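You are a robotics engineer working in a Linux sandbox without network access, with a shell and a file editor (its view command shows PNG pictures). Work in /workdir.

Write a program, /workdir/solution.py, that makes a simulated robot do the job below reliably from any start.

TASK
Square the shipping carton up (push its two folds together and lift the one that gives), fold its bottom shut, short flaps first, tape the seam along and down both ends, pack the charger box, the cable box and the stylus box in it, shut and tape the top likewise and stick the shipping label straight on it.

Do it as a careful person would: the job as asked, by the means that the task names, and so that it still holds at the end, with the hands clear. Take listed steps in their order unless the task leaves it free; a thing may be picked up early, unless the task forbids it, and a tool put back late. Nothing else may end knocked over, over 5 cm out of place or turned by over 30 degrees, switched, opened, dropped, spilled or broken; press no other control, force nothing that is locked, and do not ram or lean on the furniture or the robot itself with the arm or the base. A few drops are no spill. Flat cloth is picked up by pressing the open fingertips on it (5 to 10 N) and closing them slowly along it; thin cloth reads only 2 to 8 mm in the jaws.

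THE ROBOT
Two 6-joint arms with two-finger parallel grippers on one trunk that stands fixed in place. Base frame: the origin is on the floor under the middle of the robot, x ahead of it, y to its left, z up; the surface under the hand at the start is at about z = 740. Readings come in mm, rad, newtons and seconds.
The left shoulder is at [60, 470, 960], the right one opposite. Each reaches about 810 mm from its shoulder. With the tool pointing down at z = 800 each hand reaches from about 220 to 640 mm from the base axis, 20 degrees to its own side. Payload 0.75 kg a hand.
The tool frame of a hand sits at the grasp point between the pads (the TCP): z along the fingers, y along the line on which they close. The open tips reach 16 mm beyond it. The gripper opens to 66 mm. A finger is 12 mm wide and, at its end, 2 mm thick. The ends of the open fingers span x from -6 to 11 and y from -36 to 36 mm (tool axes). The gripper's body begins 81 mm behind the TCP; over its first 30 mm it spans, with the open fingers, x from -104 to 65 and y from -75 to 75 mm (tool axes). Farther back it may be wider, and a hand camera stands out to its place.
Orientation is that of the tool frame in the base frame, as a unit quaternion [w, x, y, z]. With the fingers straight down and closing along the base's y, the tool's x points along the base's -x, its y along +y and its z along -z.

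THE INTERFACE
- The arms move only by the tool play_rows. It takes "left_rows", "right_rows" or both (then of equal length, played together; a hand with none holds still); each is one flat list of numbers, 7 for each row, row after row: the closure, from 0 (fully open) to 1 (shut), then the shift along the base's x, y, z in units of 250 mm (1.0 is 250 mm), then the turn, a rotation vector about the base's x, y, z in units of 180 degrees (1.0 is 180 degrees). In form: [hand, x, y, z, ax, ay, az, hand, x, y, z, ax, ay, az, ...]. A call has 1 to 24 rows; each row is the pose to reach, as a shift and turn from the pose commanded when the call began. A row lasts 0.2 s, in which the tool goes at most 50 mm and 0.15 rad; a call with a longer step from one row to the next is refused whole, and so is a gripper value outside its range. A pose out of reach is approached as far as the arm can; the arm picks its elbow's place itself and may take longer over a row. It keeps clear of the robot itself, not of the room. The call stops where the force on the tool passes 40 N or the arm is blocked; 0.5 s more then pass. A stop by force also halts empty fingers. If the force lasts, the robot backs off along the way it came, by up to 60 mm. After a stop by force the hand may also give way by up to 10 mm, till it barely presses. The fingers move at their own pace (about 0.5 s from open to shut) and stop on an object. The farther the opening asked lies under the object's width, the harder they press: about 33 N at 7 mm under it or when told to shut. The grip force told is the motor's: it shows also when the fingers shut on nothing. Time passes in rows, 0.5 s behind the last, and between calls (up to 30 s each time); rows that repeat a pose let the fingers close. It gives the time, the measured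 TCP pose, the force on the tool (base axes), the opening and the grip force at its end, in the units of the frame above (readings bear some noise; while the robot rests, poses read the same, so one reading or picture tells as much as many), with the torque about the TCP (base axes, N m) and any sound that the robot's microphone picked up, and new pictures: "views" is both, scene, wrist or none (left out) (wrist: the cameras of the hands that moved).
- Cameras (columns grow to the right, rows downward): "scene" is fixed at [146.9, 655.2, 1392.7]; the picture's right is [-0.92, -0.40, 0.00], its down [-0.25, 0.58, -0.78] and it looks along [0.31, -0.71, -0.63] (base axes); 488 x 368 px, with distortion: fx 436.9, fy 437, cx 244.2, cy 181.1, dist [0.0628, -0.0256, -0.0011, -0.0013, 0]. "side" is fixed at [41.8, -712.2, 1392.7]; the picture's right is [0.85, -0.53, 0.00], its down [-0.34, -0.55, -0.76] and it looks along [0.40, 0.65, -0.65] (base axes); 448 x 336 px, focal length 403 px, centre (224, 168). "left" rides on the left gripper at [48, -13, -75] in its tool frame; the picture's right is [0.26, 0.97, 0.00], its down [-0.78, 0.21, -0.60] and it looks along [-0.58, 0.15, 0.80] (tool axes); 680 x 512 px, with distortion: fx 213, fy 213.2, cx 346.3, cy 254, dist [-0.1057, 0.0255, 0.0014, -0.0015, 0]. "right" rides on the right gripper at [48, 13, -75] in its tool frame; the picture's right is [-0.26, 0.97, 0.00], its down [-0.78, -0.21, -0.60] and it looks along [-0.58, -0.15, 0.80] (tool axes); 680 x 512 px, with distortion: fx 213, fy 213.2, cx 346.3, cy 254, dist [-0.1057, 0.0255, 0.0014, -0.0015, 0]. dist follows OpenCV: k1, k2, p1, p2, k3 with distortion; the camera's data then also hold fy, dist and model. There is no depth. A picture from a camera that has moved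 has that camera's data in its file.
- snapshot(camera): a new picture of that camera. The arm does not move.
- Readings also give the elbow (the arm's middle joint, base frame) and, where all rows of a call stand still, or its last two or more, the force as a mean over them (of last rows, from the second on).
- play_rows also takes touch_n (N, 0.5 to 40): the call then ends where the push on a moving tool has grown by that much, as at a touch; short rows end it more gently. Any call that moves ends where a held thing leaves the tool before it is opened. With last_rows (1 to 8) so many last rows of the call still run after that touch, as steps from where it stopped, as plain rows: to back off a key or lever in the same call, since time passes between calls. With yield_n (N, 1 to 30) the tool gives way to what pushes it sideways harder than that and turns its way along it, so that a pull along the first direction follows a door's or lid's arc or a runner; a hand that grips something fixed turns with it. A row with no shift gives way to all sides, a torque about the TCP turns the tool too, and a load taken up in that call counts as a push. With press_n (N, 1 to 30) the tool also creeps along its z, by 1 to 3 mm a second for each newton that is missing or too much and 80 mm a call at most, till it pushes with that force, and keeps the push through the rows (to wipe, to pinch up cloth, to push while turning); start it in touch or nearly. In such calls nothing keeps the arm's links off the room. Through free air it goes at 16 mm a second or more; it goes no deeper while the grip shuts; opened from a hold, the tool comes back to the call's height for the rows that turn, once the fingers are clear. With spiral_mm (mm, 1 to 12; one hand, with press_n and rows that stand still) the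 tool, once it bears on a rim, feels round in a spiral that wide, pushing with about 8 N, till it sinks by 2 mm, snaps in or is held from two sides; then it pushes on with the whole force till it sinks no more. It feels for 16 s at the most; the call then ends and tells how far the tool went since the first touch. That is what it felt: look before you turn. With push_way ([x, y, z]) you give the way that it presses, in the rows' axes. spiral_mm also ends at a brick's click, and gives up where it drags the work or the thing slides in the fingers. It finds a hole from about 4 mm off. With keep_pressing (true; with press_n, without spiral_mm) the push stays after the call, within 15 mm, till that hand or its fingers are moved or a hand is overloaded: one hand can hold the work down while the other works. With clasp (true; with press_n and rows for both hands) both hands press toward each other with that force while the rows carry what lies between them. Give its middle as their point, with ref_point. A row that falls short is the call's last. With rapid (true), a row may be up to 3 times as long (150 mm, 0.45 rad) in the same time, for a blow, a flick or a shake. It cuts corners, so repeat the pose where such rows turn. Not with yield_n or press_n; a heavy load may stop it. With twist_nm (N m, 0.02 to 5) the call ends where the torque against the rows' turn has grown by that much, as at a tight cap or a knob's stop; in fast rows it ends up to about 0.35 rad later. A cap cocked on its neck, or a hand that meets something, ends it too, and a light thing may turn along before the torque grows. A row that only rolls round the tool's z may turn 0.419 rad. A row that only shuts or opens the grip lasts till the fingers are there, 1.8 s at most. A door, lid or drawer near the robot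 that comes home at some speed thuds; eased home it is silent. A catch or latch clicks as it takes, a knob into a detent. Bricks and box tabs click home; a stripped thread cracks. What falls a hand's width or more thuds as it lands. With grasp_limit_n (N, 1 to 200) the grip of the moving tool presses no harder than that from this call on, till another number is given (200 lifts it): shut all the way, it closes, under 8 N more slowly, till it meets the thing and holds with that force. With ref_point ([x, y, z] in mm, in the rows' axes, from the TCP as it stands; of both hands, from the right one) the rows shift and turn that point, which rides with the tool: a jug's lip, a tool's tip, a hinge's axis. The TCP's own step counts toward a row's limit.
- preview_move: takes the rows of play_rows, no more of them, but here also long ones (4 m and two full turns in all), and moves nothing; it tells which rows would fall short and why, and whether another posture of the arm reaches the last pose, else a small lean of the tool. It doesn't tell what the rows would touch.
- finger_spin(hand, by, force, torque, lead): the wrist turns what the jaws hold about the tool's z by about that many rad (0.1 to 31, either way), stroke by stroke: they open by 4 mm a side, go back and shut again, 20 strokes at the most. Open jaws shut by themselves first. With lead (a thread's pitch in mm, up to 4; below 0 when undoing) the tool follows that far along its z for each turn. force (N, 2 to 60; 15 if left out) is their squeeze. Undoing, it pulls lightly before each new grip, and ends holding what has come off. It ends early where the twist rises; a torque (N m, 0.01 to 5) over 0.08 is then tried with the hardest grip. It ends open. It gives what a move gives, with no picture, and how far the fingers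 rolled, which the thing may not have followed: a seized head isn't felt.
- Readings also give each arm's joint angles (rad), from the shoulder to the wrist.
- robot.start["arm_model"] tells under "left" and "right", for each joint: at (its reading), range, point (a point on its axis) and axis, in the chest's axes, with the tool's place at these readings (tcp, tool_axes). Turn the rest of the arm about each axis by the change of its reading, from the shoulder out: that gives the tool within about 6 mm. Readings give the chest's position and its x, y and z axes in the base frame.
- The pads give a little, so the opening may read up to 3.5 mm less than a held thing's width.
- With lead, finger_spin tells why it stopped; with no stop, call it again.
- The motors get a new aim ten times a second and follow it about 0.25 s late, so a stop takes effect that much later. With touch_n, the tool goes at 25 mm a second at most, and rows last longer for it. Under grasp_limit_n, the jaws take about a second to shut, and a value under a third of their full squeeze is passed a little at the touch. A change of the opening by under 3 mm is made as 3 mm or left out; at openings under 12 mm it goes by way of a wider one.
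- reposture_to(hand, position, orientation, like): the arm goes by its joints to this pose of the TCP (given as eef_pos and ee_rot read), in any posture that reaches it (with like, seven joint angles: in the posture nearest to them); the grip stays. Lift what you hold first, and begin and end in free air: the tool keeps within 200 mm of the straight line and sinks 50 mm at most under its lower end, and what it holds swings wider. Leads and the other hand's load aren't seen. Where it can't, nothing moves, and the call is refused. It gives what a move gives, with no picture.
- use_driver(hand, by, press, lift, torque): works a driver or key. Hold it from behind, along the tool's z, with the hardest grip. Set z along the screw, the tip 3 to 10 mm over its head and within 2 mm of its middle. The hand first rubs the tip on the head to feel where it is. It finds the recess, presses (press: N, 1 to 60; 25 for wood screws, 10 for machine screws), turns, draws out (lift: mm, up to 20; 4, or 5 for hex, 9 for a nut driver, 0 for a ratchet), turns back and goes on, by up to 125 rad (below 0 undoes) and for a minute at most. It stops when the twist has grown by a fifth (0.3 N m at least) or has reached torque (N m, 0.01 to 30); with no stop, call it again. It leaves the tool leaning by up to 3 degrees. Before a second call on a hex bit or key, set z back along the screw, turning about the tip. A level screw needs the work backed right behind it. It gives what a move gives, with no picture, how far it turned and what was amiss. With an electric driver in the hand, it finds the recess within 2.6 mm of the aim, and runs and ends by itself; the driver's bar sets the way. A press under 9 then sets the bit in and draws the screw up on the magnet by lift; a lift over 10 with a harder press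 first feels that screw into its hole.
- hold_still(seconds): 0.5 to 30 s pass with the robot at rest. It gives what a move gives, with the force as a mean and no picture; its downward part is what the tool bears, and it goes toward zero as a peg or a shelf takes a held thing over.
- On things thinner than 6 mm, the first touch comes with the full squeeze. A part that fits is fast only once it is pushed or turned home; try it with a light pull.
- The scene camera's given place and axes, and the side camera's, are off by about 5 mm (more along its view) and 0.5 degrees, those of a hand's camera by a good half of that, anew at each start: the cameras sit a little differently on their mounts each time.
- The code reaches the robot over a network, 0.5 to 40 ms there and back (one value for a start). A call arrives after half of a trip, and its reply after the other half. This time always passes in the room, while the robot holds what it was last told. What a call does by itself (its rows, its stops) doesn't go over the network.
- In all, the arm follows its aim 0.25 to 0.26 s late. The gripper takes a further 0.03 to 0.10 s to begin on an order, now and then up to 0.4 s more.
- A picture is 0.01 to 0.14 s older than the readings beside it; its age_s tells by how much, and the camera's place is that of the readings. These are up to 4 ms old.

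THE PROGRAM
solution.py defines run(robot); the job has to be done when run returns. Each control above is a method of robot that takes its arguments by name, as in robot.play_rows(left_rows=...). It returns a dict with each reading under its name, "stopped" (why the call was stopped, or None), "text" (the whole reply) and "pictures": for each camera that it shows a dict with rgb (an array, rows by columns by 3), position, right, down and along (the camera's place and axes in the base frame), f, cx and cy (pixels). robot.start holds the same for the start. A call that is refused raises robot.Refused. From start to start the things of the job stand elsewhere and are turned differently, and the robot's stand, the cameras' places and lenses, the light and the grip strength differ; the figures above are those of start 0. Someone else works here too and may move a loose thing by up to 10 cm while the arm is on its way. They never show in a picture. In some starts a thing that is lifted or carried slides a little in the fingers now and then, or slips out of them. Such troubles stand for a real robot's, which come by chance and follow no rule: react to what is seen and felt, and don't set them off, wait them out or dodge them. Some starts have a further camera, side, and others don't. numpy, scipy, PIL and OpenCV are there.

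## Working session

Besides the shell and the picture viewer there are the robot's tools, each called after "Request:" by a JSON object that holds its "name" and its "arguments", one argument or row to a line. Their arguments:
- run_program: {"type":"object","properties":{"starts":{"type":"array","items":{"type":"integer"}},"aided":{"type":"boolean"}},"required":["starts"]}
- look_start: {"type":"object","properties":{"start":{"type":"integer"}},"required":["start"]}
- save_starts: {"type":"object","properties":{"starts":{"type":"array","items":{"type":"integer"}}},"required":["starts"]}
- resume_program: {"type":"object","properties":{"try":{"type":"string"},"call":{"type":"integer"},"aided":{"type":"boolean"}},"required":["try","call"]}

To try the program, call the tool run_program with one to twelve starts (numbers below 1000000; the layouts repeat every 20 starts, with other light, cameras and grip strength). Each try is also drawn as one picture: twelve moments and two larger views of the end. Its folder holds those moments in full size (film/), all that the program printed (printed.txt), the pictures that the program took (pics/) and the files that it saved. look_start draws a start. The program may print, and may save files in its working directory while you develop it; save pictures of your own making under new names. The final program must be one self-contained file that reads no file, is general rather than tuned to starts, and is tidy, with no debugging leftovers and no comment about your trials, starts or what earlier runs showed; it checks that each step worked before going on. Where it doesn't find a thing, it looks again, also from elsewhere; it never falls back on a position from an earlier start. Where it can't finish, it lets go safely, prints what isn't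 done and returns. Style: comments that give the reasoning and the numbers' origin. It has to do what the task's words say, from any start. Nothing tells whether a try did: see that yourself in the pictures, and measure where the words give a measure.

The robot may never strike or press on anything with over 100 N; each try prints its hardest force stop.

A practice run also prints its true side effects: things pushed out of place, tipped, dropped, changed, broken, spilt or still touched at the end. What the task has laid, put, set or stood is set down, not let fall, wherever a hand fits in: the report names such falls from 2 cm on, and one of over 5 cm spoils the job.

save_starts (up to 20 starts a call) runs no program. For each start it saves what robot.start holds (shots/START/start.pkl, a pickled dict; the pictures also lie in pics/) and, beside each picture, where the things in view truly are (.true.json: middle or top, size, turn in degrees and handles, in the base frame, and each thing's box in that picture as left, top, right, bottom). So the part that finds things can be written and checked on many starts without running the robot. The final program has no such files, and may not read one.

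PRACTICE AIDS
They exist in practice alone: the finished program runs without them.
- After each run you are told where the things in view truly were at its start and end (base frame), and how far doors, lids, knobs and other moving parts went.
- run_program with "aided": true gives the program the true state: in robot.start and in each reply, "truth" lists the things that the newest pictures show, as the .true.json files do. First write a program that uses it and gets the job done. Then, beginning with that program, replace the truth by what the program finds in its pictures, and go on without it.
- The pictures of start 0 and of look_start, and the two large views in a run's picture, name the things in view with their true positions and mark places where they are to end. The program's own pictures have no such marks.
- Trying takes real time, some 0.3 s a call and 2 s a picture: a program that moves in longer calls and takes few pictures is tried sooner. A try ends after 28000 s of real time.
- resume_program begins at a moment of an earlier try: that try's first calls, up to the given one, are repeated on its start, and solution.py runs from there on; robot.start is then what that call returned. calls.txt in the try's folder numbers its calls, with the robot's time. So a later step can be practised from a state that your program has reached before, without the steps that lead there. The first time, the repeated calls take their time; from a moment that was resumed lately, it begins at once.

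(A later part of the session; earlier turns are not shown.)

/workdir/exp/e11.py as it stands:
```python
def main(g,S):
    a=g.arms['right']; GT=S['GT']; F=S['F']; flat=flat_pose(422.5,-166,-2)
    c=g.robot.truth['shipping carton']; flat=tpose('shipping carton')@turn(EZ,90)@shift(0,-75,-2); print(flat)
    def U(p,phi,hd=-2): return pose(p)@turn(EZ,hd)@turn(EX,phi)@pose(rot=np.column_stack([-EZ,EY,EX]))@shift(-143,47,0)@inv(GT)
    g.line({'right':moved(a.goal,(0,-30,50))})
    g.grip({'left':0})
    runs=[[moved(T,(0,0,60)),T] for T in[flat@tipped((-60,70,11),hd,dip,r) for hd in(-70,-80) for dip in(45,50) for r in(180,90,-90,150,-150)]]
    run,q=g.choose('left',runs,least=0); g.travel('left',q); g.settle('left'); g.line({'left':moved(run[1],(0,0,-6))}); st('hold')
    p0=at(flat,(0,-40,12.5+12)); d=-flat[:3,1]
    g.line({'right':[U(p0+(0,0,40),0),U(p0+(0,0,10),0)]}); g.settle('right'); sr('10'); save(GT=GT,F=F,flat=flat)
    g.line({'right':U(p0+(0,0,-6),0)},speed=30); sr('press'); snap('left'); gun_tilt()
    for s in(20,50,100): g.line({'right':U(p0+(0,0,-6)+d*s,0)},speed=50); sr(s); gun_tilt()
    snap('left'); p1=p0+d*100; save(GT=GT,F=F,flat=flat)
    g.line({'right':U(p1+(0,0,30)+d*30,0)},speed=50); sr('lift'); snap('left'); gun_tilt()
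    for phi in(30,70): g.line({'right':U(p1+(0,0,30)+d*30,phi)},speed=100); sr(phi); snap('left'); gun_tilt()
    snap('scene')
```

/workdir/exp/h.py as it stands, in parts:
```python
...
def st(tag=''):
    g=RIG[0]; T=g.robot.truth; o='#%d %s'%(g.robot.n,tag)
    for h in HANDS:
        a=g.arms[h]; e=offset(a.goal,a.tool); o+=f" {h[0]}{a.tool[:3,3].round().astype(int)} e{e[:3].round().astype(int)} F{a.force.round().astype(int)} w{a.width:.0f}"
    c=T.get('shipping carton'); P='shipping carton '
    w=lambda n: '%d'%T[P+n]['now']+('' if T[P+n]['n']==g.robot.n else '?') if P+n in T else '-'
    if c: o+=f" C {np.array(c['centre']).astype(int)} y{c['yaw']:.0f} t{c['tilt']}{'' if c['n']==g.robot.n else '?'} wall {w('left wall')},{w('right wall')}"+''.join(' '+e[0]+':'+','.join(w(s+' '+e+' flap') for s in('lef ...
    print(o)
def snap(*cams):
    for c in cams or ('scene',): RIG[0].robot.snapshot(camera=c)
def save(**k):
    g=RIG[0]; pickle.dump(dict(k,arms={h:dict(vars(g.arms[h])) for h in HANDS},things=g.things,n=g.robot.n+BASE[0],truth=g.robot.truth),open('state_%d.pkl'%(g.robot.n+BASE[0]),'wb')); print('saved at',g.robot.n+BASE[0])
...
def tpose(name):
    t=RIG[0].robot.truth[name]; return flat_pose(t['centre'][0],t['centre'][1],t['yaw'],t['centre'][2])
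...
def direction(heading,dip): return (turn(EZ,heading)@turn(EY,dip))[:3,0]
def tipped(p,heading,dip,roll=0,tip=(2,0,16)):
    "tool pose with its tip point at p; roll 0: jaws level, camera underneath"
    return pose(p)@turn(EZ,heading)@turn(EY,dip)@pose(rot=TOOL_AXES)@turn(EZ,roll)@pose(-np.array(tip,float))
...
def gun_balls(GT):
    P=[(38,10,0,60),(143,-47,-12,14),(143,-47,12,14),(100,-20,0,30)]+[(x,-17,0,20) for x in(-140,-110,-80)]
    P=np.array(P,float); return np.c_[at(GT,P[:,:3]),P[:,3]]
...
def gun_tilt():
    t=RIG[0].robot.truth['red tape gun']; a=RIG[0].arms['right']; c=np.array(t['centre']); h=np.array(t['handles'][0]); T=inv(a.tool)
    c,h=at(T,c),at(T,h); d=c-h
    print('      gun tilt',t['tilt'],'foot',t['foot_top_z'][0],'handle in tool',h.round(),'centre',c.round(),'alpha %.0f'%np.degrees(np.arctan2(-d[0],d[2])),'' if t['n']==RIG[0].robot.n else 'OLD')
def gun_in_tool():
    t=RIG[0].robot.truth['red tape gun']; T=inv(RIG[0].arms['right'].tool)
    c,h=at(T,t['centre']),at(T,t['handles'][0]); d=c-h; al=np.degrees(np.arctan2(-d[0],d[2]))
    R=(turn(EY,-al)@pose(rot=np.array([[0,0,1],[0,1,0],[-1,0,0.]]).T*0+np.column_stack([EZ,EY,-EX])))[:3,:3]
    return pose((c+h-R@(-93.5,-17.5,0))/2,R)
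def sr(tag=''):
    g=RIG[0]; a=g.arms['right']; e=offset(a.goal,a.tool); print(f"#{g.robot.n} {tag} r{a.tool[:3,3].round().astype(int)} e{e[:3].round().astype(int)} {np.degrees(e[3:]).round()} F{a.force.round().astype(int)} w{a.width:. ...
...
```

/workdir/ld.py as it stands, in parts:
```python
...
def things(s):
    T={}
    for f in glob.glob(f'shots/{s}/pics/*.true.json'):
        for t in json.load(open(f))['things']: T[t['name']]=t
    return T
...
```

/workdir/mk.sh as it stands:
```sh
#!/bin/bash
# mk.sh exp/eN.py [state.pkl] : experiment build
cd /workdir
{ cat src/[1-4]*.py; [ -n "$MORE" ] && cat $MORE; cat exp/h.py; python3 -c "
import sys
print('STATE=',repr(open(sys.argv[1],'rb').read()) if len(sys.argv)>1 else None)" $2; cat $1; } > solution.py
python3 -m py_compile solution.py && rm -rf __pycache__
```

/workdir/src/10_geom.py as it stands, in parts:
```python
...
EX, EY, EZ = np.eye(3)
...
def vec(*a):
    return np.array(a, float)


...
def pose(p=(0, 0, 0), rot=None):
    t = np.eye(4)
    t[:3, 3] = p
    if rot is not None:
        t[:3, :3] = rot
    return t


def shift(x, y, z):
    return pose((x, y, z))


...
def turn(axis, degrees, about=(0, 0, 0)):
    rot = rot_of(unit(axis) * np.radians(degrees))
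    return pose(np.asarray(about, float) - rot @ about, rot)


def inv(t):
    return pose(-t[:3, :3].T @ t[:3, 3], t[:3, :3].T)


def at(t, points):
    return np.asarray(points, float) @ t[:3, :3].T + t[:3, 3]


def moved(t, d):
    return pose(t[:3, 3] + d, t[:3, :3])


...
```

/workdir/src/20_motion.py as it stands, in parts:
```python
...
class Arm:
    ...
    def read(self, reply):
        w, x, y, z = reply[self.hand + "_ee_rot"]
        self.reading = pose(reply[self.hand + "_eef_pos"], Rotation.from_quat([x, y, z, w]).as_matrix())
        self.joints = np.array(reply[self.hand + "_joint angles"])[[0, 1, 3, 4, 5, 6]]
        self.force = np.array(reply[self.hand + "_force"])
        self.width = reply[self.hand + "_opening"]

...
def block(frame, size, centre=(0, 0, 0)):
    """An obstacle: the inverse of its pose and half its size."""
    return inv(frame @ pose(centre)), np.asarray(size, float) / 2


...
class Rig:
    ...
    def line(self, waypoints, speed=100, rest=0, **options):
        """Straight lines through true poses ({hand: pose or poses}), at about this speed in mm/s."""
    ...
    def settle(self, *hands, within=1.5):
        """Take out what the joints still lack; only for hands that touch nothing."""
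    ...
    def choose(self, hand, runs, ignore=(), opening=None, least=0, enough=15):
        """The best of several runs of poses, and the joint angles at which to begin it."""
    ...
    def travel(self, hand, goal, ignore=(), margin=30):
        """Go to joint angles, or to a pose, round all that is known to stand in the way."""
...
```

View /workdir/v/a.png

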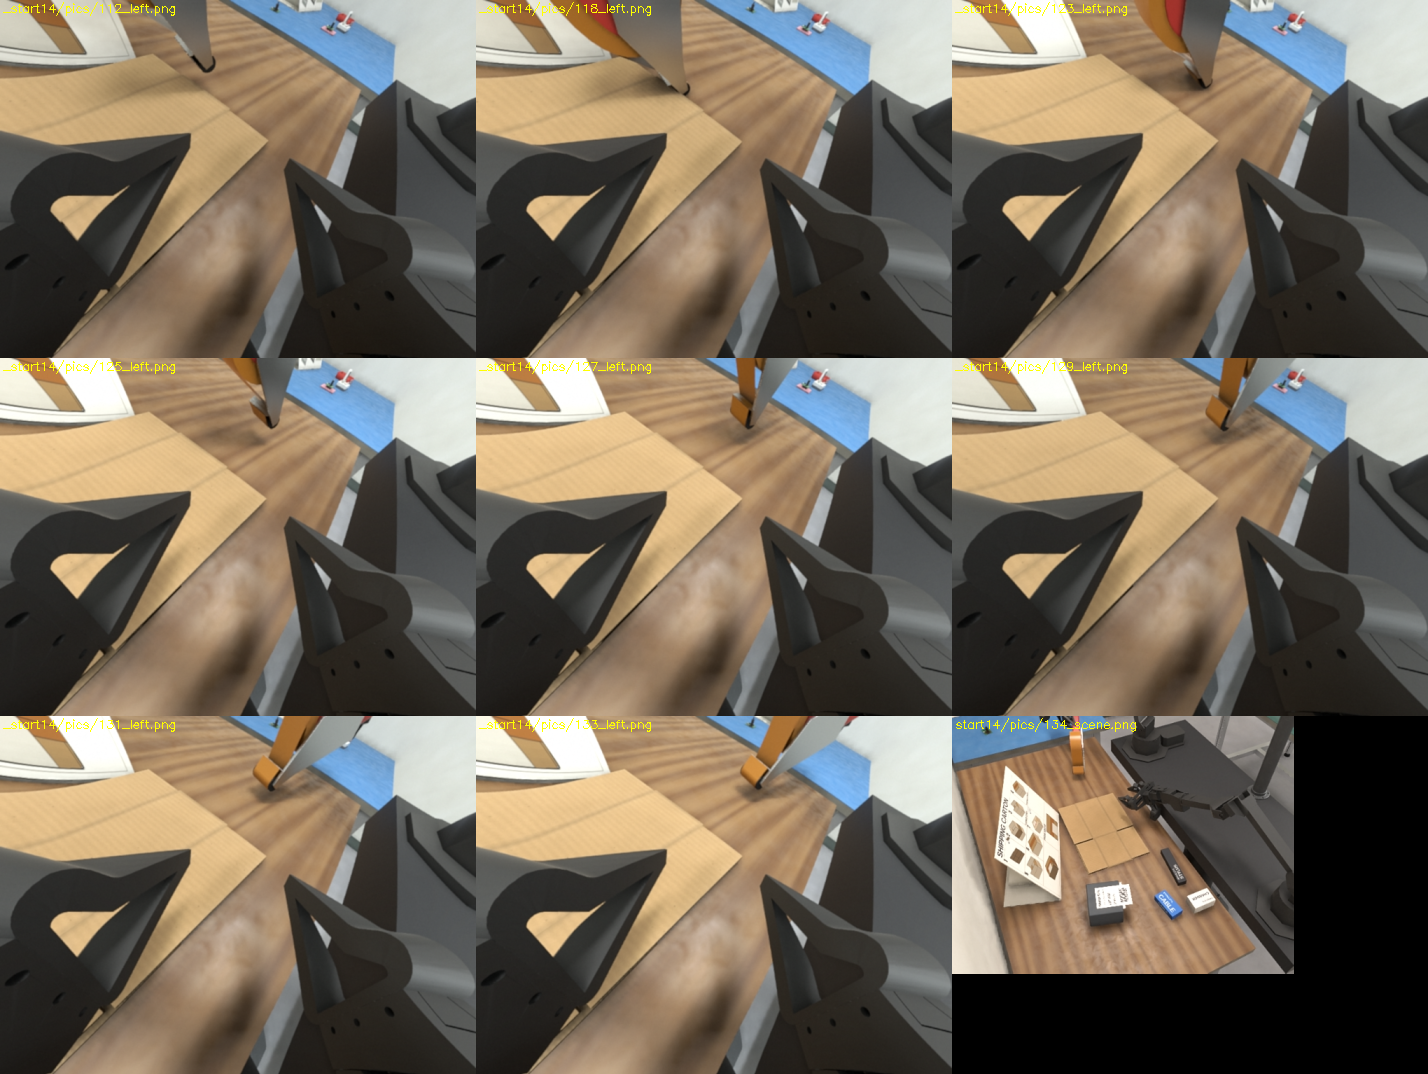

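```bash
cd /workdir && python3 - <<'EOF'
s=open('exp/e11.py').read()
s=s.replace("""    g.line({'right':moved(a.goal,(0,-30,50))})
""","""    g.line({'right':moved(a.goal,(-40,-50,70))}); T=a.goal
    for t in(30,50,70,80):
        g.line({'right':turn(T[:3,1],-t,T[:3,3])@T}); gun_tilt()
    GT=gun_in_tool(); a.load=gun_balls(GT); g.line({'right':U(vec(420,-380,830),0)}); gun_tilt(); GT=gun_in_tool()
""")
open('exp/e11.py','w').write(s)
EOF
./mk.sh exp/e11.py runs/021_start14/state_90.pkl
```

```text
(no output)
```

Request:
{"name": "resume_program", "arguments": {
  "try": "021_start14",
  "call": 90,
  "aided": true
}}

```text
start 14: the program ran to its end; ended at 207 s after 25 calls; force stops 0; side effects: ship carton left bottom is still touched; ship gun is still touched; picture: runs/023_start14/film.png
truly, at the start (base frame, mm): shipping carton middle [424.0, -91.0, 742.0], turned -92.0 degrees; charger box middle [356.0, 84.0, 758.0], turned 37.0 degrees; shipping carton inside top [380.0, -89.0, 818.0], turned -92.0 degrees; cable box middle [357.0, 255.0, 752.0], turned 98.0 degrees; stylus box middle [258.0, 123.0, 751.0], turned -97.0 degrees; shipping label middle [526.0, 179.0, 815.0], turned -107.0 degrees; shipping carton left bottom flap middle [341.0, -53.0, 748.0], turned to 0.0 degrees (shut 90.0, open 0.0); shipping carton front bottom flap middle [335.0, -88.0, 742.0], turned to 0.0 degrees (shut 90.0, open 0.0); shipping carton left wall middle [426.0, -56.0, 748.0], turned to 2.0 degrees (shut 90.0, open 0.0); label feeder middle [551.0, 172.0, 777.0], turned -107.0 degrees; shipping carton back bottom flap middle [330.0, -238.0, 751.0], turned to 0.0 degrees (shut 90.0, open 0.0); shipping carton back wall middle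 [419.0, -241.0, 751.0], turned to 178.0 degrees (shut 90.0, open 0.0); shipping carton left top flap middle [510.0, -59.0, 748.0], turned to 0.0 degrees (shut 90.0, open 0.0); shipping carton front top flap middle [513.0, -94.0, 742.0], turned to 0.0 degrees (shut 90.0, open 0.0); shipping carton back top flap middle [508.0, -244.0, 751.0], turned to 0.0 degrees (shut 90.0, open 0.0); leaflet middle [704.0, -155.0, 873.0], turned -108.0 degrees
truly, at the end (base frame, mm): shipping carton middle [426.0, -93.0, 742.0], turned -92.0 degrees; charger box middle [253.0, 292.0, 758.0], turned -1.0 degrees; shipping carton inside top [381.0, -92.0, 818.0], turned -92.0 degrees; cable box middle [357.0, 255.0, 752.0], turned 98.0 degrees; stylus box middle [258.0, 123.0, 751.0], turned -97.0 degrees; shipping label middle [526.0, 179.0, 815.0], turned -107.0 degrees; shipping carton front bottom flap middle [337.0, -90.0, 742.0], turned to -0.0 degrees (shut 90.0, open 0.0); shipping carton left bottom flap middle [342.0, -55.0, 748.0], turned to 0.4 degrees (shut 90.0, open 0.0); shipping carton left wall middle [427.0, -58.0, 748.0], turned to 2.0 degrees (shut 90.0, open 0.0); red tape gun middle [405.0, -451.0, 881.0], turned 89.0 degrees; shipping carton left top flap middle [512.0, -61.0, 748.0], turned to 0.0 degrees (shut 90.0, open 0.0); shipping carton front top flap middle [515.0, -97.0, 742.0], turned to 0.0 degrees (shut 90.0, open 0.0); shipping carton back bottom flap middle [331.0, -240.0, 751.0], turned to 0.0 degrees (shut 90.0, open 0.0); shipping carton back wall middle [420.0, -243.0, 751.0], turned to 178.0 degrees (shut 90.0, open 0.0); shipping carton right bottom flap middle [334.0, -275.0, 744.0], turned to -0.0 degrees (shut 90.0, open 0.0); shipping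 carton right wall middle [419.0, -278.0, 744.0], turned to 2.0 degrees (shut 90.0, open 0.0)
truly, parts that move: shipping carton left bottom flap turns from 90 (shut) to 0 (open) degrees: 0 at the start, 0 to 0.4 on the way, 0.4 at the end; shipping carton front bottom flap turns from 90 (shut) to 0 (open) degrees: 0 at the start, 0 to 0 on the way, -0 at the end; shipping carton left wall turns from 90 (shut) to 0 (open) degrees: 2 at the start, 2 to 2 on the way, 2 at the end; shipping carton back bottom flap turns from 90 (shut) to 0 (open) degrees: 0 at the start, 0 to 0 on the way, 0 at the end; shipping carton back wall turns from 90 (shut) to 0 (open) degrees: 178 at the start, 178 to 178 on the way, 178 at the end; shipping carton left top flap turns from 90 (shut) to 0 (open) degrees: 0 at the start, 0 to 0 on the way, 0 at the end; shipping carton front top flap turns from 90 (shut) to 0 (open) degrees: 0 at the start, 0 to 0 on the way, 0 at the end; shipping carton back top flap turns from 90 (shut) to 0 (open) degrees: 0 at the start, 0 to 0 on the way, 0 at the end
```

```bash
cd /workdir && ./o; ./pv 6 3 0.6
```

```text
runs/023_start14
[[   1.     0.     0.   421.4]
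 [  -0.     1.     0.  -166. ]
 [   0.     0.     1.   740. ]
 [   0.     0.     0.     1. ]]
      gun tilt 60 foot 834.0 handle in tool [12. -2. -3.] centre [-33.  16.  78.] alpha 29 
      gun tilt 61 foot 831.0 handle in tool [ 7. -1. -5.] centre [-7. 16. 87.] alpha 9 
      gun tilt 60 foot 833.0 handle in tool [ 1. -1. -6.] centre [18. 16. 86.] alpha -10 
      gun tilt 61 foot 832.0 handle in tool [-1. -1. -5.] centre [33. 17. 82.] alpha -21 
      gun tilt 90 foot 822.0 handle in tool [-2. -1. -6.] centre [32. 17. 82.] alpha -21 
   choose left 20 20 gap 9 [ 1.   0.8  1.3  0.4  0.4 -2.2]
#10 hold l[360 -84 762] e[1 1 5] F[-8 11  8] w0 r[ 419 -348 1065] e[-2  1  4] F[-5 -2 -7] w22 C [425 -92 742] y-92 t0 wall 2,2? b:0,0?,0,0 t:0,0?,0,0
#12 10 r[ 420 -175 1005] e[-1  1 -1] [ 0. -0.  0.] F[1 1 3] w21.8
saved at 102
#13 press r[ 422 -175  994] e[1 0 4] [ 0. -1.  0.] F[2 3 8] w21.8
      gun tilt 90 foot 752.0 handle in tool [-2. -1. -6.] centre [33. 16. 81.] alpha -22 
#15 20 r[ 420 -194  994] e[0 1 4] [ 0. -1.  0.] F[10 12  2] w21.8
      gun tilt 90 foot 753.0 handle in tool [-2. -1. -6.] centre [33. 16. 81.] alpha -22 
#16 50 r[ 420 -223  994] e[1 2 4] [ 1. -1.  0.] F[10 12  4] w21.8
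      gun tilt 90 foot 752.0 handle in tool [-2. -1. -6.] centre [33. 16. 80.] alpha -22 
#17 100 r[ 416 -273  993] e[-1  3  4] [ 1. -1.  0.] F[10 10  4] w21.8
      gun tilt 90 foot 752.0 handle in tool [-2. -1. -5.] centre [34. 16. 81.] alpha -23 
saved at 108
#19 lift r[ 416 -305 1020] e[ 0  0 -6] [-0.  1.  0.] F[  2   1 -13] w21.8
      gun tilt 91 foot 778.0 handle in tool [-2. -1. -6.] centre [33. 16. 81.] alpha -22 
#21 30 r[ 411 -424 1006] e[-1  0 -4] [-1.  0.  0.] F[2 2 2] w21.8
      gun tilt 91 foot 768.0 handle in tool [-0. -3. -3.] centre [35. 13. 84.] alpha -22 
#23 70 r[ 405 -541  900] e[-3  1 -3] [-1.  0.  0.] F[-8  8  0] w21.8
      gun tilt 91 foot 766.0 handle in tool [ 1. -2. -3.] centre [36. 15. 83.] alpha -22 
```

View /workdir/v/a.png

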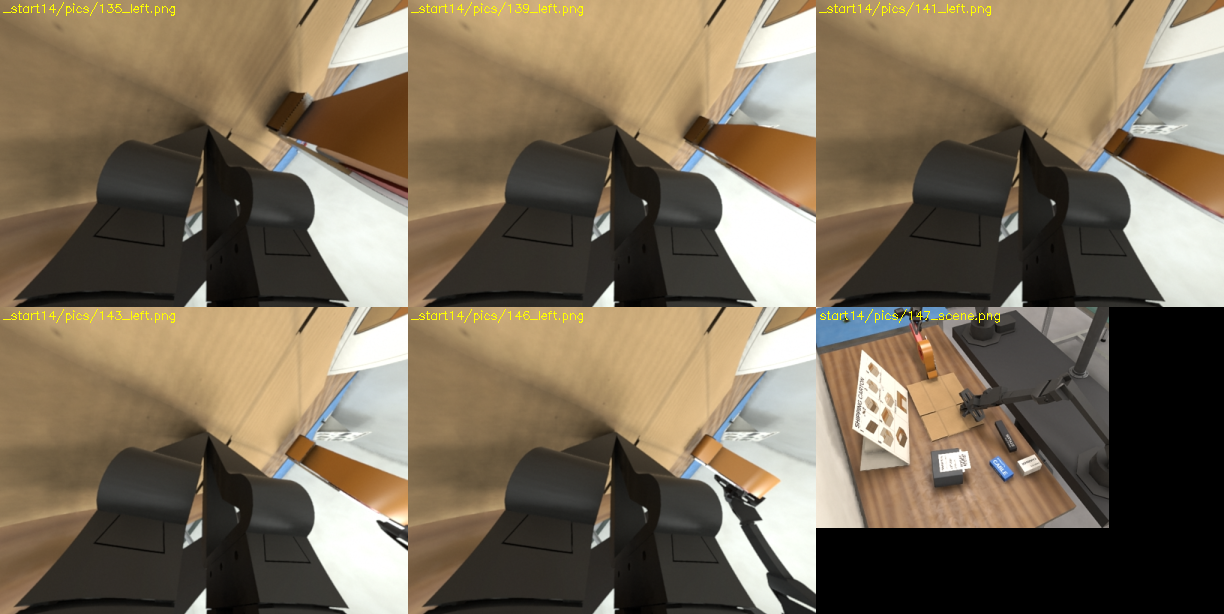

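```bash
cd /workdir && python3 - <<'EOF'
import cv2,numpy as np
def crop(f,x,y,w=90,s=5): 
    im=cv2.imread(f); im=cv2.copyMakeBorder(im,60,60,60,60,0); x+=60;y+=60
    c=cv2.resize(im[y-w//2:y+w//2,x-w//2:x+w//2],None,fx=s,fy=s,interpolation=cv2.INTER_CUBIC); return (255*(c/255.)**.7).astype(np.uint8)
a=[crop('runs/023_start14/pics/135_left.png',480,190),crop('runs/018_start14/pics/101_right.png',340,185),crop('runs/018_start14/pics/104_right.png',295,145),
crop('runs/018_start14/pics/098_right.png',310,200),crop('runs/021_start14/pics/131_left.png',385,75),crop('runs/021_start14/pics/112_left.png',285,80)]
cv2.imwrite('v/a.png',np.vstack([np.hstack(a[:3]),np.hstack(a[3:])]))
EOF
```

```text
(no output)
```

View /workdir/v/a.png

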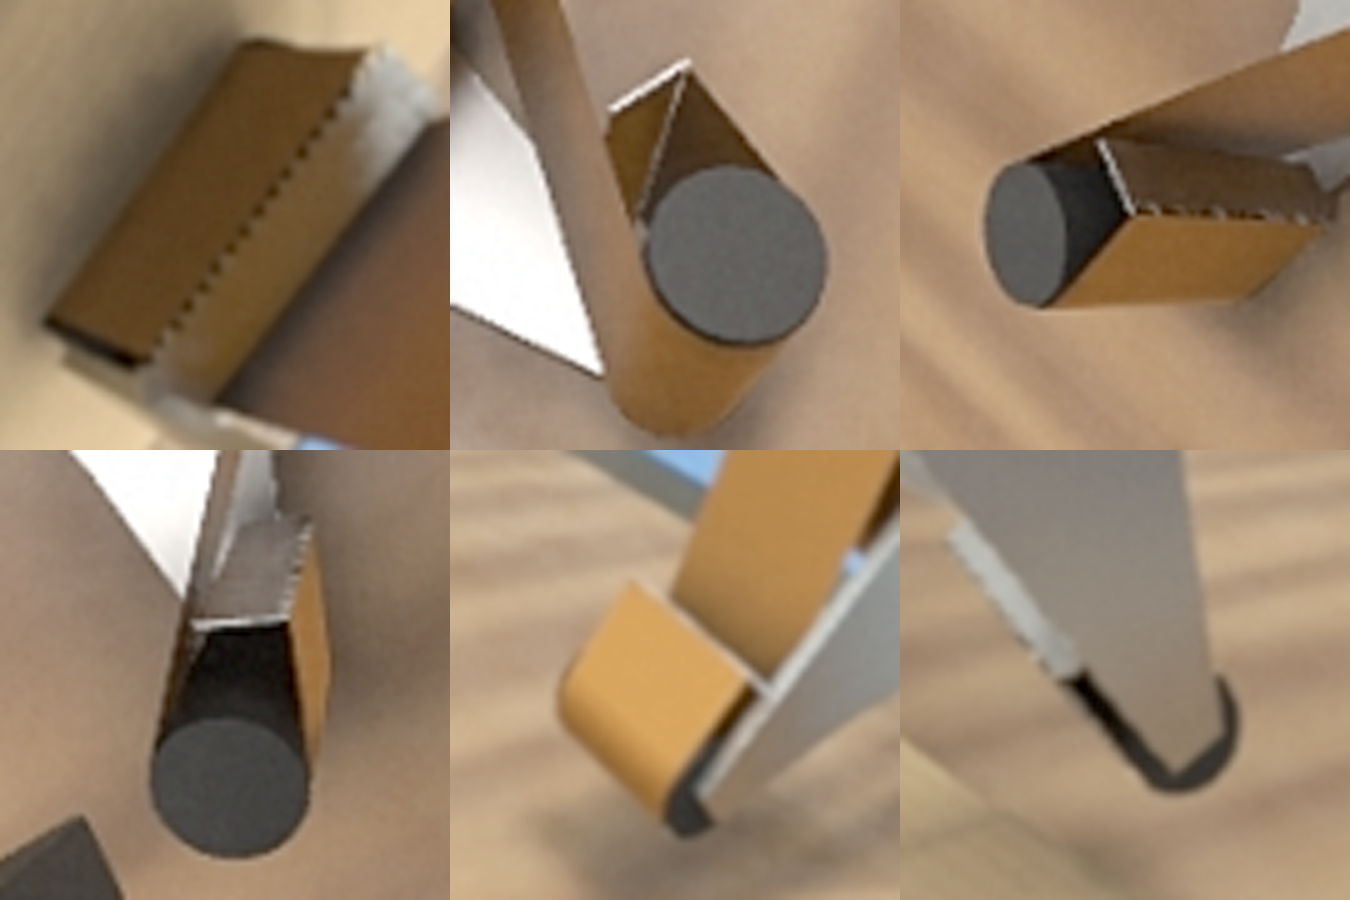

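```bash
cd /workdir && cat > exp/e12.py <<'EOF'
def main(g,S):
    a=g.arms['right']; GT=S['GT']; F=S['F']; flat=S['flat']
    def U(p,phi,hd=-2): return pose(p)@turn(EZ,hd)@turn(EX,phi)@pose(rot=np.column_stack([-EZ,EY,EX]))@shift(-143,47,0)@inv(GT)
    d=-flat[:3,1]
    for x,y,phi in((0,-40,45),(85,-60,20),(0,-130,0),(-85,-130,-25)):
        p0=at(flat,(x,y,12.5+12))
        g.line({'right':[U(p0+(0,0,40),phi),U(p0+(0,0,8),phi)]}); g.settle('right')
        g.line({'right':U(p0+(0,0,-12),phi)},speed=30,rest=10); sr('press'); gun_tilt()
        g.line({'right':U(p0+(0,0,-12)+d*40,phi)},speed=20); sr('drag'); gun_tilt()
        g.line({'right':U(p0+(0,0,40)+d*50,phi)},speed=50); sr('lift'); snap('left','right')
EOF
./mk.sh exp/e12.py runs/023_start14/state_102.pkl
```

```text
(no output)
```

Request:
{"name": "resume_program", "arguments": {
  "try": "023_start14",
  "call": 102,
  "aided": true
}}

```text
start 14: the program ran to its end; ended at 241 s after 29 calls; force stops 0; side effects: ship carton left bottom is still touched; ship gun is still touched; picture: runs/024_start14/film.png
truly, at the start (base frame, mm): shipping carton middle [424.0, -91.0, 742.0], turned -92.0 degrees; charger box middle [356.0, 84.0, 758.0], turned 37.0 degrees; shipping carton inside top [380.0, -89.0, 818.0], turned -92.0 degrees; cable box middle [357.0, 255.0, 752.0], turned 98.0 degrees; stylus box middle [258.0, 123.0, 751.0], turned -97.0 degrees; shipping label middle [526.0, 179.0, 815.0], turned -107.0 degrees; shipping carton left bottom flap middle [341.0, -53.0, 748.0], turned to 0.0 degrees (shut 90.0, open 0.0); shipping carton front bottom flap middle [335.0, -88.0, 742.0], turned to 0.0 degrees (shut 90.0, open 0.0); shipping carton left wall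 middle [426.0, -56.0, 748.0], turned to 2.0 degrees (shut 90.0, open 0.0); label feeder middle [551.0, 172.0, 777.0], turned -107.0 degrees; shipping carton back bottom flap middle [330.0, -238.0, 751.0], turned to 0.0 degrees (shut 90.0, open 0.0); shipping carton back wall middle [419.0, -241.0, 751.0], turned to 178.0 degrees (shut 90.0, open 0.0); shipping carton left top flap middle [510.0, -59.0, 748.0], turned to 0.0 degrees (shut 90.0, open 0.0); shipping carton front top flap middle [513.0, -94.0, 742.0], turned to 0.0 degrees (shut 90.0, open 0.0); shipping carton back top flap middle [508.0, -244.0, 751.0], turned to 0.0 degrees (shut 90.0, open 0.0); leaflet middle [704.0, -155.0, 873.0], turned -108.0 degrees
truly, at the end (base frame, mm): shipping carton middle [427.0, -95.0, 742.0], turned -93.0 degrees; charger box middle [253.0, 292.0, 758.0], turned -1.0 degrees; shipping carton inside top [382.0, -93.0, 818.0], turned -93.0 degrees; cable box middle [357.0, 255.0, 752.0], turned 98.0 degrees; stylus box middle [258.0, 123.0, 751.0], turned -97.0 degrees; shipping label middle [526.0, 179.0, 815.0], turned -107.0 degrees; shipping carton front bottom flap middle [338.0, -91.0, 742.0], turned to -0.0 degrees (shut 90.0, open 0.0); shipping carton left bottom flap middle [344.0, -56.0, 748.0], turned to 0.4 degrees (shut 90.0, open 0.0); shipping carton left wall middle [429.0, -60.0, 748.0], turned to 2.0 degrees (shut 90.0, open 0.0); red tape gun middle [331.0, -241.0, 910.0], turned -94.0 degrees; shipping carton left top flap middle [513.0, -63.0, 748.0], turned to 0.0 degrees (shut 90.0, open 0.0); shipping carton front top flap middle [516.0, -99.0, 742.0], turned to 0.0 degrees (shut 90.0, open 0.0); shipping carton back bottom flap middle [332.0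, -240.0, 751.0], turned to 0.5 degrees (shut 90.0, open 0.0); shipping carton back wall middle [420.0, -244.0, 751.0], turned to 178.0 degrees (shut 90.0, open 0.0); shipping carton back top flap middle [509.0, -248.0, 751.0], turned to 0.4 degrees (shut 90.0, open 0.0); label feeder middle [551.0, 172.0, 777.0], turned -107.0 degrees
truly, parts that move: shipping carton left bottom flap turns from 90 (shut) to 0 (open) degrees: 0 at the start, 0 to 0.4 on the way, 0.4 at the end; shipping carton front bottom flap turns from 90 (shut) to 0 (open) degrees: 0 at the start, -0.1 to 0 on the way, -0 at the end; shipping carton left wall turns from 90 (shut) to 0 (open) degrees: 2 at the start, 2 to 2 on the way, 2 at the end; shipping carton back bottom flap turns from 90 (shut) to 0 (open) degrees: 0 at the start, 0 to 0.5 on the way, 0.5 at the end; shipping carton back wall turns from 90 (shut) to 0 (open) degrees: 178 at the start, 178 to 178 on the way, 178 at the end; shipping carton left top flap turns from 90 (shut) to 0 (open) degrees: 0 at the start, 0 to 0 on the way, 0 at the end; shipping carton front top flap turns from 90 (shut) to 0 (open) degrees: 0 at the start, 0 to 0 on the way, 0 at the end; shipping carton back top flap turns from 90 (shut) to 0 (open) degrees: 0 at the start, 0 to 0.5 on the way, 0.4 at the end
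```

```bash
cd /workdir && ./o; ./pv 8 4 0.5
```

```text
runs/024_start14
#3 press r[ 418 -346  943] e[3 1 5] [ 2. -0. -2.] F[ 0 -1  7] w21.8
      gun tilt 90 foot 748.0 handle in tool [-2. -3. -8.] centre [32. 17. 78.] alpha -21 
#4 drag r[ 414 -385  942] e[1 2 4] [ 2.  0. -1.] F[-10   3   0] w21.8
      gun tilt 90 foot 748.0 handle in tool [-2. -3. -8.] centre [32. 18. 79.] alpha -21 
#5 lift r[ 413 -397  986] e[ 0  0 -3] [ 0. -0.  0.] F[  3   1 -14] w21.8
#12 press r[ 504 -279  991] e[ 1  0 11] [ 1. -1. -0.] F[ 1 -2  2] w21.8
      gun tilt 89 foot 749.0 handle in tool [-2. -2. -6.] centre [31. 16. 81.] alpha -20 
#13 drag r[ 501 -321  991] e[ 0 -2 11] [ 1. -1. -0.] F[15  6 -2] w21.8
      gun tilt 89 foot 749.0 handle in tool [-2. -2. -6.] centre [31. 14. 81.] alpha -21 
#14 lift r[ 501 -333 1039] e[ 0 -4  7] [ 0. -1. -0.] F[  2   1 -11] w21.8
#19 press r[ 420 -265  991] e[2 0 7] [ 0. -1.  1.] F[ 3  3 11] w21.8
      gun tilt 90 foot 749.0 handle in tool [-2. -0. -6.] centre [34. 15. 81.] alpha -22 
#20 drag r[ 418 -305  989] e[1 0 6] [ 1. -1.  0.] F[10  8  6] w21.8
      gun tilt 90 foot 748.0 handle in tool [-2. -1. -5.] centre [35. 15. 81.] alpha -23 
#21 lift r[ 415 -316 1030] e[-1  0 -5] [0. 1. 0.] F[  2   1 -12] w21.8
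#25 press r[ 337 -168  952] e[ 1 -1  3] [ 0. -0.  1.] F[0 1 6] w22.1
      gun tilt 90 foot 701.0 handle in tool [-2.  0. -5.] centre [34. 13. 82.] alpha -22 
#26 drag r[ 337 -209  950] e[ 2 -2  2] [ 0. -0.  0.] F[ 6 15 -2] w22.2
      gun tilt 90 foot 700.0 handle in tool [-1.  1. -5.] centre [33. 12. 82.] alpha -22 
#27 lift r[ 333 -218  997] e[-1 -1 -4] [ 0.  1. -0.] F[  1   1 -12] w21.8
```

View /workdir/v/a.png

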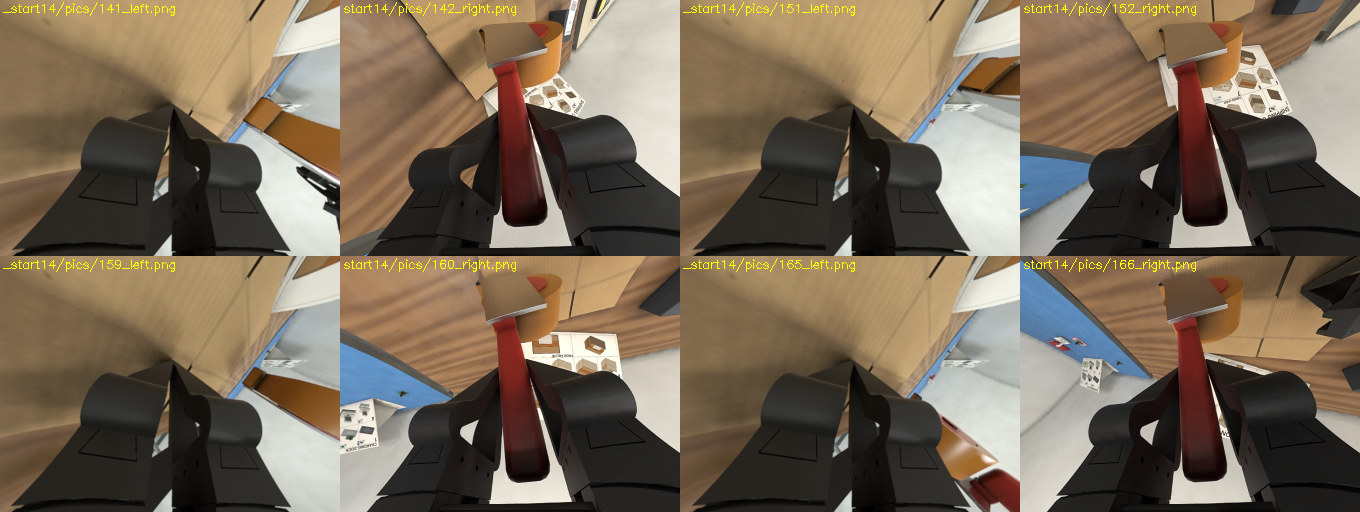

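```bash
cd /workdir
cat >> exp/h.py <<'EOF'
def flat_now():
    return tpose('shipping carton')@turn(EZ,90)@shift(0,-75,-2)
EOF
cat > exp/e13.py <<'EOF'
def main(g,S):
    s=S['s']; snap('scene'); st('start')
    def fold(a,r=150): return vec(0,-35-r*np.cos(np.radians(a)),3.7+r*np.sin(np.radians(a)))
    def T(a,r=150,dip=None): return flat@tipped(fold(a,r),90,dip or 62-min(a,90)*.25+max(a-90,0)*.5,90*s,(4,-33*s,16))
    flat=S['flat']
    L=g.arms['left'].goal
    g.line({'left':[moved(L,(0,30,10)),moved(L,(0,190,40))]}); st('left away')
    for top in(110,130,150,165):
        for a in range(90,top+1,10 if top<160 else 15):
            flat=flat_now(); g.line({'right':T(a,145)},speed=60)
        g.line({'right':T(top,145)},rest=5); st('top %d'%top)
        flat=flat_now(); g.line({'right':[T(a,145 if a>=90 else 150) for a in range(top,49,-10)]},speed=60); st('released'); snap('scene')
        g.line({'right':[T(a) for a in range(50,91,10)]},speed=60); st('90')
EOF
./mk.sh exp/e13.py runs/017_start14/state_101.pkl
```

```text
(no output)
```

Request:
{"name": "resume_program", "arguments": {
  "try": "017_start14",
  "call": 101,
  "aided": true
}}

```text
start 14: the program ran to its end; ended at 248 s after 42 calls; force stops 0; side effects: none; picture: runs/025_start14/film.png
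truly, at the start (base frame, mm): shipping carton middle [424.0, -91.0, 742.0], turned -92.0 degrees; charger box middle [356.0, 84.0, 758.0], turned 37.0 degrees; shipping carton inside top [380.0, -89.0, 818.0], turned -92.0 degrees; cable box middle [357.0, 255.0, 752.0], turned 98.0 degrees; stylus box middle [258.0, 123.0, 751.0], turned -97.0 degrees; shipping label middle [526.0, 179.0, 815.0], turned -107.0 degrees; shipping carton left bottom flap middle [341.0, -53.0, 748.0], turned to 0.0 degrees (shut 90.0, open 0.0); shipping carton front bottom flap middle [335.0, -88.0, 742.0], turned to 0.0 degrees (shut 90.0, open 0.0); shipping carton left wall middle [426.0, -56.0, 748.0], turned to 2.0 degrees (shut 90.0, open 0.0); label feeder middle [551.0, 172.0, 777.0], turned -107.0 degrees; shipping carton back bottom flap middle [330.0, -238.0, 751.0], turned to 0.0 degrees (shut 90.0, open 0.0); shipping carton back wall middle [419.0, -241.0, 751.0], turned to 178.0 degrees (shut 90.0, open 0.0); shipping carton left top flap middle [510.0, -59.0, 748.0], turned to 0.0 degrees (shut 90.0, open 0.0); shipping carton front top flap middle [513.0, -94.0, 742.0], turned to 0.0 degrees (shut 90.0, open 0.0); shipping carton back top flap middle [508.0, -244.0, 751.0], turned to 0.0 degrees (shut 90.0, open 0.0); leaflet middle [704.0, -155.0, 873.0], turned -108.0 degrees
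truly, at the end (base frame, mm): shipping carton middle [414.0, -40.0, 742.0], turned -89.0 degrees; charger box middle [253.0, 292.0, 758.0], turned -1.0 degrees; shipping carton inside top [369.0, -41.0, 818.0], turned -89.0 degrees; cable box middle [357.0, 255.0, 752.0], turned 98.0 degrees; stylus box middle [258.0, 123.0, 751.0], turned -97.0 degrees; shipping label middle [532.0, 199.0, 815.0], turned -124.0 degrees; shipping carton back wall middle [417.0, -179.0, 801.0], turned to 158.5 degrees (shut 90.0, open 0.0); label feeder middle [550.0, 179.0, 777.0], turned -112.0 degrees; shipping carton back top flap middle [506.0, -177.0, 801.0], turned to 0.0 degrees (shut 90.0, open 0.0); shipping carton back bottom flap middle [328.0, -181.0, 801.0], turned to 0.0 degrees (shut 90.0, open 0.0); shipping carton right top flap middle [503.0, -218.0, 769.0], turned to -0.0 degrees (shut 90.0, open 0.0); shipping carton left wall middle [413.0, 1.0, 773.0], turned to 21.5 degrees (shut 90.0, open 0.0); shipping carton left top flap middle [498.0, 3.0, 773.0], turned to 0.0 degrees (shut 90.0, open 0.0); shipping carton front top flap middle [503.0, -38.0, 742.0], turned to 0.1 degrees (shut 90.0, open 0.0); shipping carton left bottom flap middle [328.0, -1.0, 773.0], turned to 0.0 degrees (shut 90.0, open 0.0); shipping carton front bottom flap middle [325.0, -42.0, 742.0], turned to 0.4 degrees (shut 90.0, open 0.0)
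truly, parts that move: shipping carton left bottom flap turns from 90 (shut) to 0 (open) degrees: 0 at the start, 0 to 0 on the way, 0 at the end; shipping carton front bottom flap turns from 90 (shut) to 0 (open) degrees: 0 at the start, 0 to 0.4 on the way, 0.4 at the end; shipping carton left wall turns from 90 (shut) to 0 (open) degrees: 2 at the start, 2 to 92 on the way, 21.5 at the end; shipping carton back bottom flap turns from 90 (shut) to 0 (open) degrees: 0 at the start, 0 to 0 on the way, 0 at the end; shipping carton back wall turns from 90 (shut) to 0 (open) degrees: 178 at the start, 88 to 178 on the way, 158.5 at the end; shipping carton left top flap turns from 90 (shut) to 0 (open) degrees: 0 at the start, 0 to 0 on the way, 0 at the end; shipping carton front top flap turns from 90 (shut) to 0 (open) degrees: 0 at the start, 0 to 0.1 on the way, 0.1 at the end; shipping carton back top flap turns from 90 (shut) to 0 (open) degrees: 0 at the start, 0 to 0 on the way, 0 at the end
```

```bash
cd /workdir && ./o | sed 's/ l\[.*w0 r/ r/'; ./pv 5 3 0.8
```

```text
runs/025_start14
#1 start r[ 428 -190  931] e[ 5 -5  2] F[-10 -11   2] w66 C [426 -94 743] y-92 t1 wall 92,92? b:0,0?,0,0 t:0,0,0,0
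#2 left away r[ 426 -183  932] e[2 2 3] F[-9 -4  2] w66 C [415 -40 742] y-89 t0 wall 33,92? b:0,0?,0,0 t:0,0,0,0
#6 top 110 r[422 -86 916] e[2 0 2] F[-8 -9  0] w66 C [415 -40 742] y-89 t0 wall 33,92? b:0,0?,0,0 t:0,0,0,0
#7 released r[ 426 -233  895] e[ 3 -2  3] F[2 1 4] w66 C [415 -40 742] y-89 t0 wall 33,92? b:0,0?,0,0 t:0,0,0,0
#9 90 r[ 422 -143  933] e[ 1 -1  4] F[-11  -6   2] w66 C [415 -40 742] y-89 t0 wall 33,92? b:0,0?,0,0 t:0,0,0,0
#15 top 130 r[422 -34 889] e[3 2 4] F[-11 -11   1] w66 C [415 -40 742] y-89 t0 wall 33,92? b:0,0?,0,0 t:0,0,0,0
#17 released r[ 424 -231  895] e[2 0 2] F[2 1 6] w66 C [415 -40 742] y-89 t0 wall 33,92? b:0,0?,0,0 t:0,0,0,0
#19 90 r[ 423 -143  932] e[ 3 -1  2] F[-9 -7  3] w66 C [415 -40 742] y-89 t0 wall 33,92? b:0,0?,0,0 t:0,0,0,0
#27 top 150 r[421   2 847] e[3 2 4] F[-12 -14   1] w66 C [415 -40 742] y-89 t0 wall 33,92? b:0,0?,0,0 t:0,0,0,0
#29 released r[ 425 -232  894] e[2 0 2] F[2 1 5] w66 C [415 -40 742] y-89 t0 wall 32,92? b:0,0?,0,0 t:0,0,0,0
#31 90 r[ 424 -142  932] e[ 3 -1  2] F[-11  -7   2] w66 C [415 -40 742] y-89 t0 wall 32,92? b:0,0?,0,0 t:0,0,0,0
#38 top 165 r[420  19 809] e[2 1 5] F[-13 -18   1] w66 C [415 -40 742] y-89 t0 wall 24,92? b:0,0?,0,0 t:0,0,0,0
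#40 released r[ 425 -221  904] e[3 1 3] F[4 3 2] w66 C [414 -40 742] y-89 t0 wall 21,92? b:0,0?,0,0 t:0,0,0,0
#42 90 r[ 422 -141  931] e[1 0 2] F[-10  -7   2] w66 C [414 -40 742] y-89 t0 wall 21,92? b:0,0?,0,0 t:0,0,0,0
```

```bash
cd /workdir && for r in 012 013 014 015 016 017; do echo $r $(grep -o 'wall [0-9]*' runs/${r}_start14/out.txt | cut -c6- | tr '\n' ' '); done; tail -12 runs/017_start14/out.txt | cut -c1-150; ls runs/025_start14 runs/025_start14/film; tail -5 runs/025_start14/calls.txt
```

```text
012 2 2 2 2 2 2 2 2 2 2 2 2 2 2 2 2
013 2 2 2 2 2 2 2 2
014 2 2 2 2 2 2 2 2 2 2 2 2 2 2 2 2 2 2
015 2 2 2 2 2 2 2 2 2 2 2 2 2
016 2 2 2 2 2 2 2 2 2 2 3 5 7 8
017 2 2 2 2 2 2 9 11 20 37 49 61 72 83 92 33 33
#20 20 l[433  33 752] e[10  5  5] F[12 -2 -5] w0 r[ 422 -322  826] e[ 3 -7 -1] F[ 9 -4 -7] w66 C [429 -89 748] y-93 t3 wall 11,2? b:0,0?,0,0 t:0,0?,0,
#21 30 l[433  34 752] e[10  5  5] F[12 -2 -6] w0 r[ 425 -314  851] e[ 6 -9  0] F[  0 -10  -7] w66 C [430 -88 749] y-93 t3 wall 20,2? b:0,0?,0,0 t:0,0?
saved at 92
#25 40 l[432  34 752] e[9 5 5] F[11 -2 -6] w0 r[ 423 -298  872] e[ 2 -6 -1] F[ 0 -6 -7] w66 C [428 -89 744] y-93 t1 wall 37,37 b:0,0,0,0 t:0,0,0?,0
#26 50 l[431  33 751] e[8 4 5] F[ 9 -2 -7] w0 r[ 424 -281  891] e[ 3 -6 -2] F[ 0 -7 -8] w66 C [427 -90 742] y-93 t0 wall 49,49 b:0,0,0,0 t:0,0,0?,0
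#27 60 l[430  33 751] e[7 4 5] F[ 8 -2 -6] w0 r[ 425 -259  909] e[ 4 -4  1] F[-1 -5 -4] w66 C [427 -91 742] y-93 t0 wall 61,61 b:0,0,0,0 t:0,0,0?,0
#28 70 l[428  31 752] e[5 2 5] F[ 8 -4 -6] w0 r[ 425 -235  923] e[ 3 -2  3] F[-3 -4 -4] w66 C [425 -93 743] y-92 t0 wall 72,72 b:0,0,0,0 t:0,0,0?,0
#29 80 l[427  30 752] e[4 2 5] F[ 6 -2 -6] w0 r[ 425 -211  930] e[ 2 -2  3] F[-11  -6   2] w66 C [424 -94 743] y-92 t1 wall 83,83 b:0,0,0,0 t:0,0,0?,0
#30 90 l[427  31 752] e[4 2 6] F[ 5 -1 -6] w0 r[ 428 -190  931] e[ 5 -5  2] F[-10 -11   2] w66 C [426 -94 743] y-92 t1 wall 92,92 b:0,0,0,0 t:0,0,0?,0
saved at 101
#35 released l[425  28 753] e[ 2 -1  7] F[ 4 -2 -4] w0 r[ 426 -304  968] e[ 2  1 -1] F[ 0  1 -8] w66 C [423 -96 742] y-93 t0 wall 33,33 b:0,0?,0,0 t:0
#36 later l[425  28 753] e[ 2 -1  7] F[ 4 -2 -4] w0 r[ 426 -304  968] e[ 2  1 -1] F[ 0  1 -8] w66 C [423 -97 742] y-93 t0 wall 33,33 b:0,0?,0,0 t:0,0?
runs/025_start14:
calls.txt
film
film.png
log.pkl
out.txt
pics
printed.txt
solution.py

runs/025_start14/film:
00_144s.png
01_152s.png
02_170s.png
03_176s.png
04_176s.png
05_188s.png
06_199s.png
07_205s.png
08_216s.png
09_225s.png
10_245s.png
11_248s.png
139 237.1 s play_rows
140 242.4 s play_rows
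141 245.0 s play_rows
142 245.0 s snapshot
143 248.3 s play_rows
```

```bash
cd /workdir
cat > exp/e14.py <<'EOF'
def main(g,S):
    s=S['s']; snap('scene'); flat=flat_now(); flat[2,3]=740
    def V(a,press):
        c=vec(0,-35-150*np.cos(np.radians(a)),3.7+150*np.sin(np.radians(a))); b=direction(90,a/2)
        out=3.5/np.sin(np.radians(a/2))
        return flat@tipped(c+b*(34/np.tan(np.radians(a/2))-out)+(0,0,-press),90,a/2,90*s,(4,0,16))
    g.line({'right':[moved(V(90,0),(0,2,10)),moved(V(90,8),(0,2,0))]},speed=40); st('V')
    L=g.arms['left'].goal
    g.line({'left':[moved(L,(0,30,10)),moved(L,(-30,120,80))]}); st('left away'); snap('scene','left')
    flat=flat_now(); flat[2,3]=740
    g.things['carton']=[block(flat,(254,226,158),(0,75,79))]
    def P(f,hd,roll,r=50):
        c,n=np.cos(np.radians(f)),np.sin(np.radians(f))
        return flat@tipped((-51-r*c-3.5*n,120,153.7-r*n+3.5*c),hd,65-f*.33,roll)
    runs=[[P(f,hd,r) for f in(-20,0,30,60,90,130)] for hd in(-20,-35,-50) for r in(0,30,-30)]
    run,q=g.choose('left',runs,ignore=['carton']); k=[r is run for r in runs].index(True); hd=(-20,-35,-50)[k//3]; r=(0,30,-30)[k%3]
    g.travel('left',q); g.settle('left'); save(s=s,flat=flat)
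    for top in(30,60,90,130):
        g.line({'left':[P(f,hd,r) for f in range(0,top+1,10)]},speed=60); st('top %d'%top)
        if top>=90: snap('left')
        g.line({'left':[P(f,hd,r) for f in range(top,-21,-10)]},speed=60); st('rel')
    snap('scene')
    g.line({'left':moved(g.arms['left'].goal,(-50,200,100))})
    for a in(110,130,150):
        g.line({'right':[V(a-10,8),V(a,8)]},speed=50); st(a)
    g.line({'right':[V(a,8) for a in range(150,89,-10)]+[moved(V(90,0),(0,-100,40))]},speed=50); st('rel'); snap('scene')
EOF
./mk.sh exp/e14.py runs/017_start14/state_101.pkl
```

```text
(no output)
```

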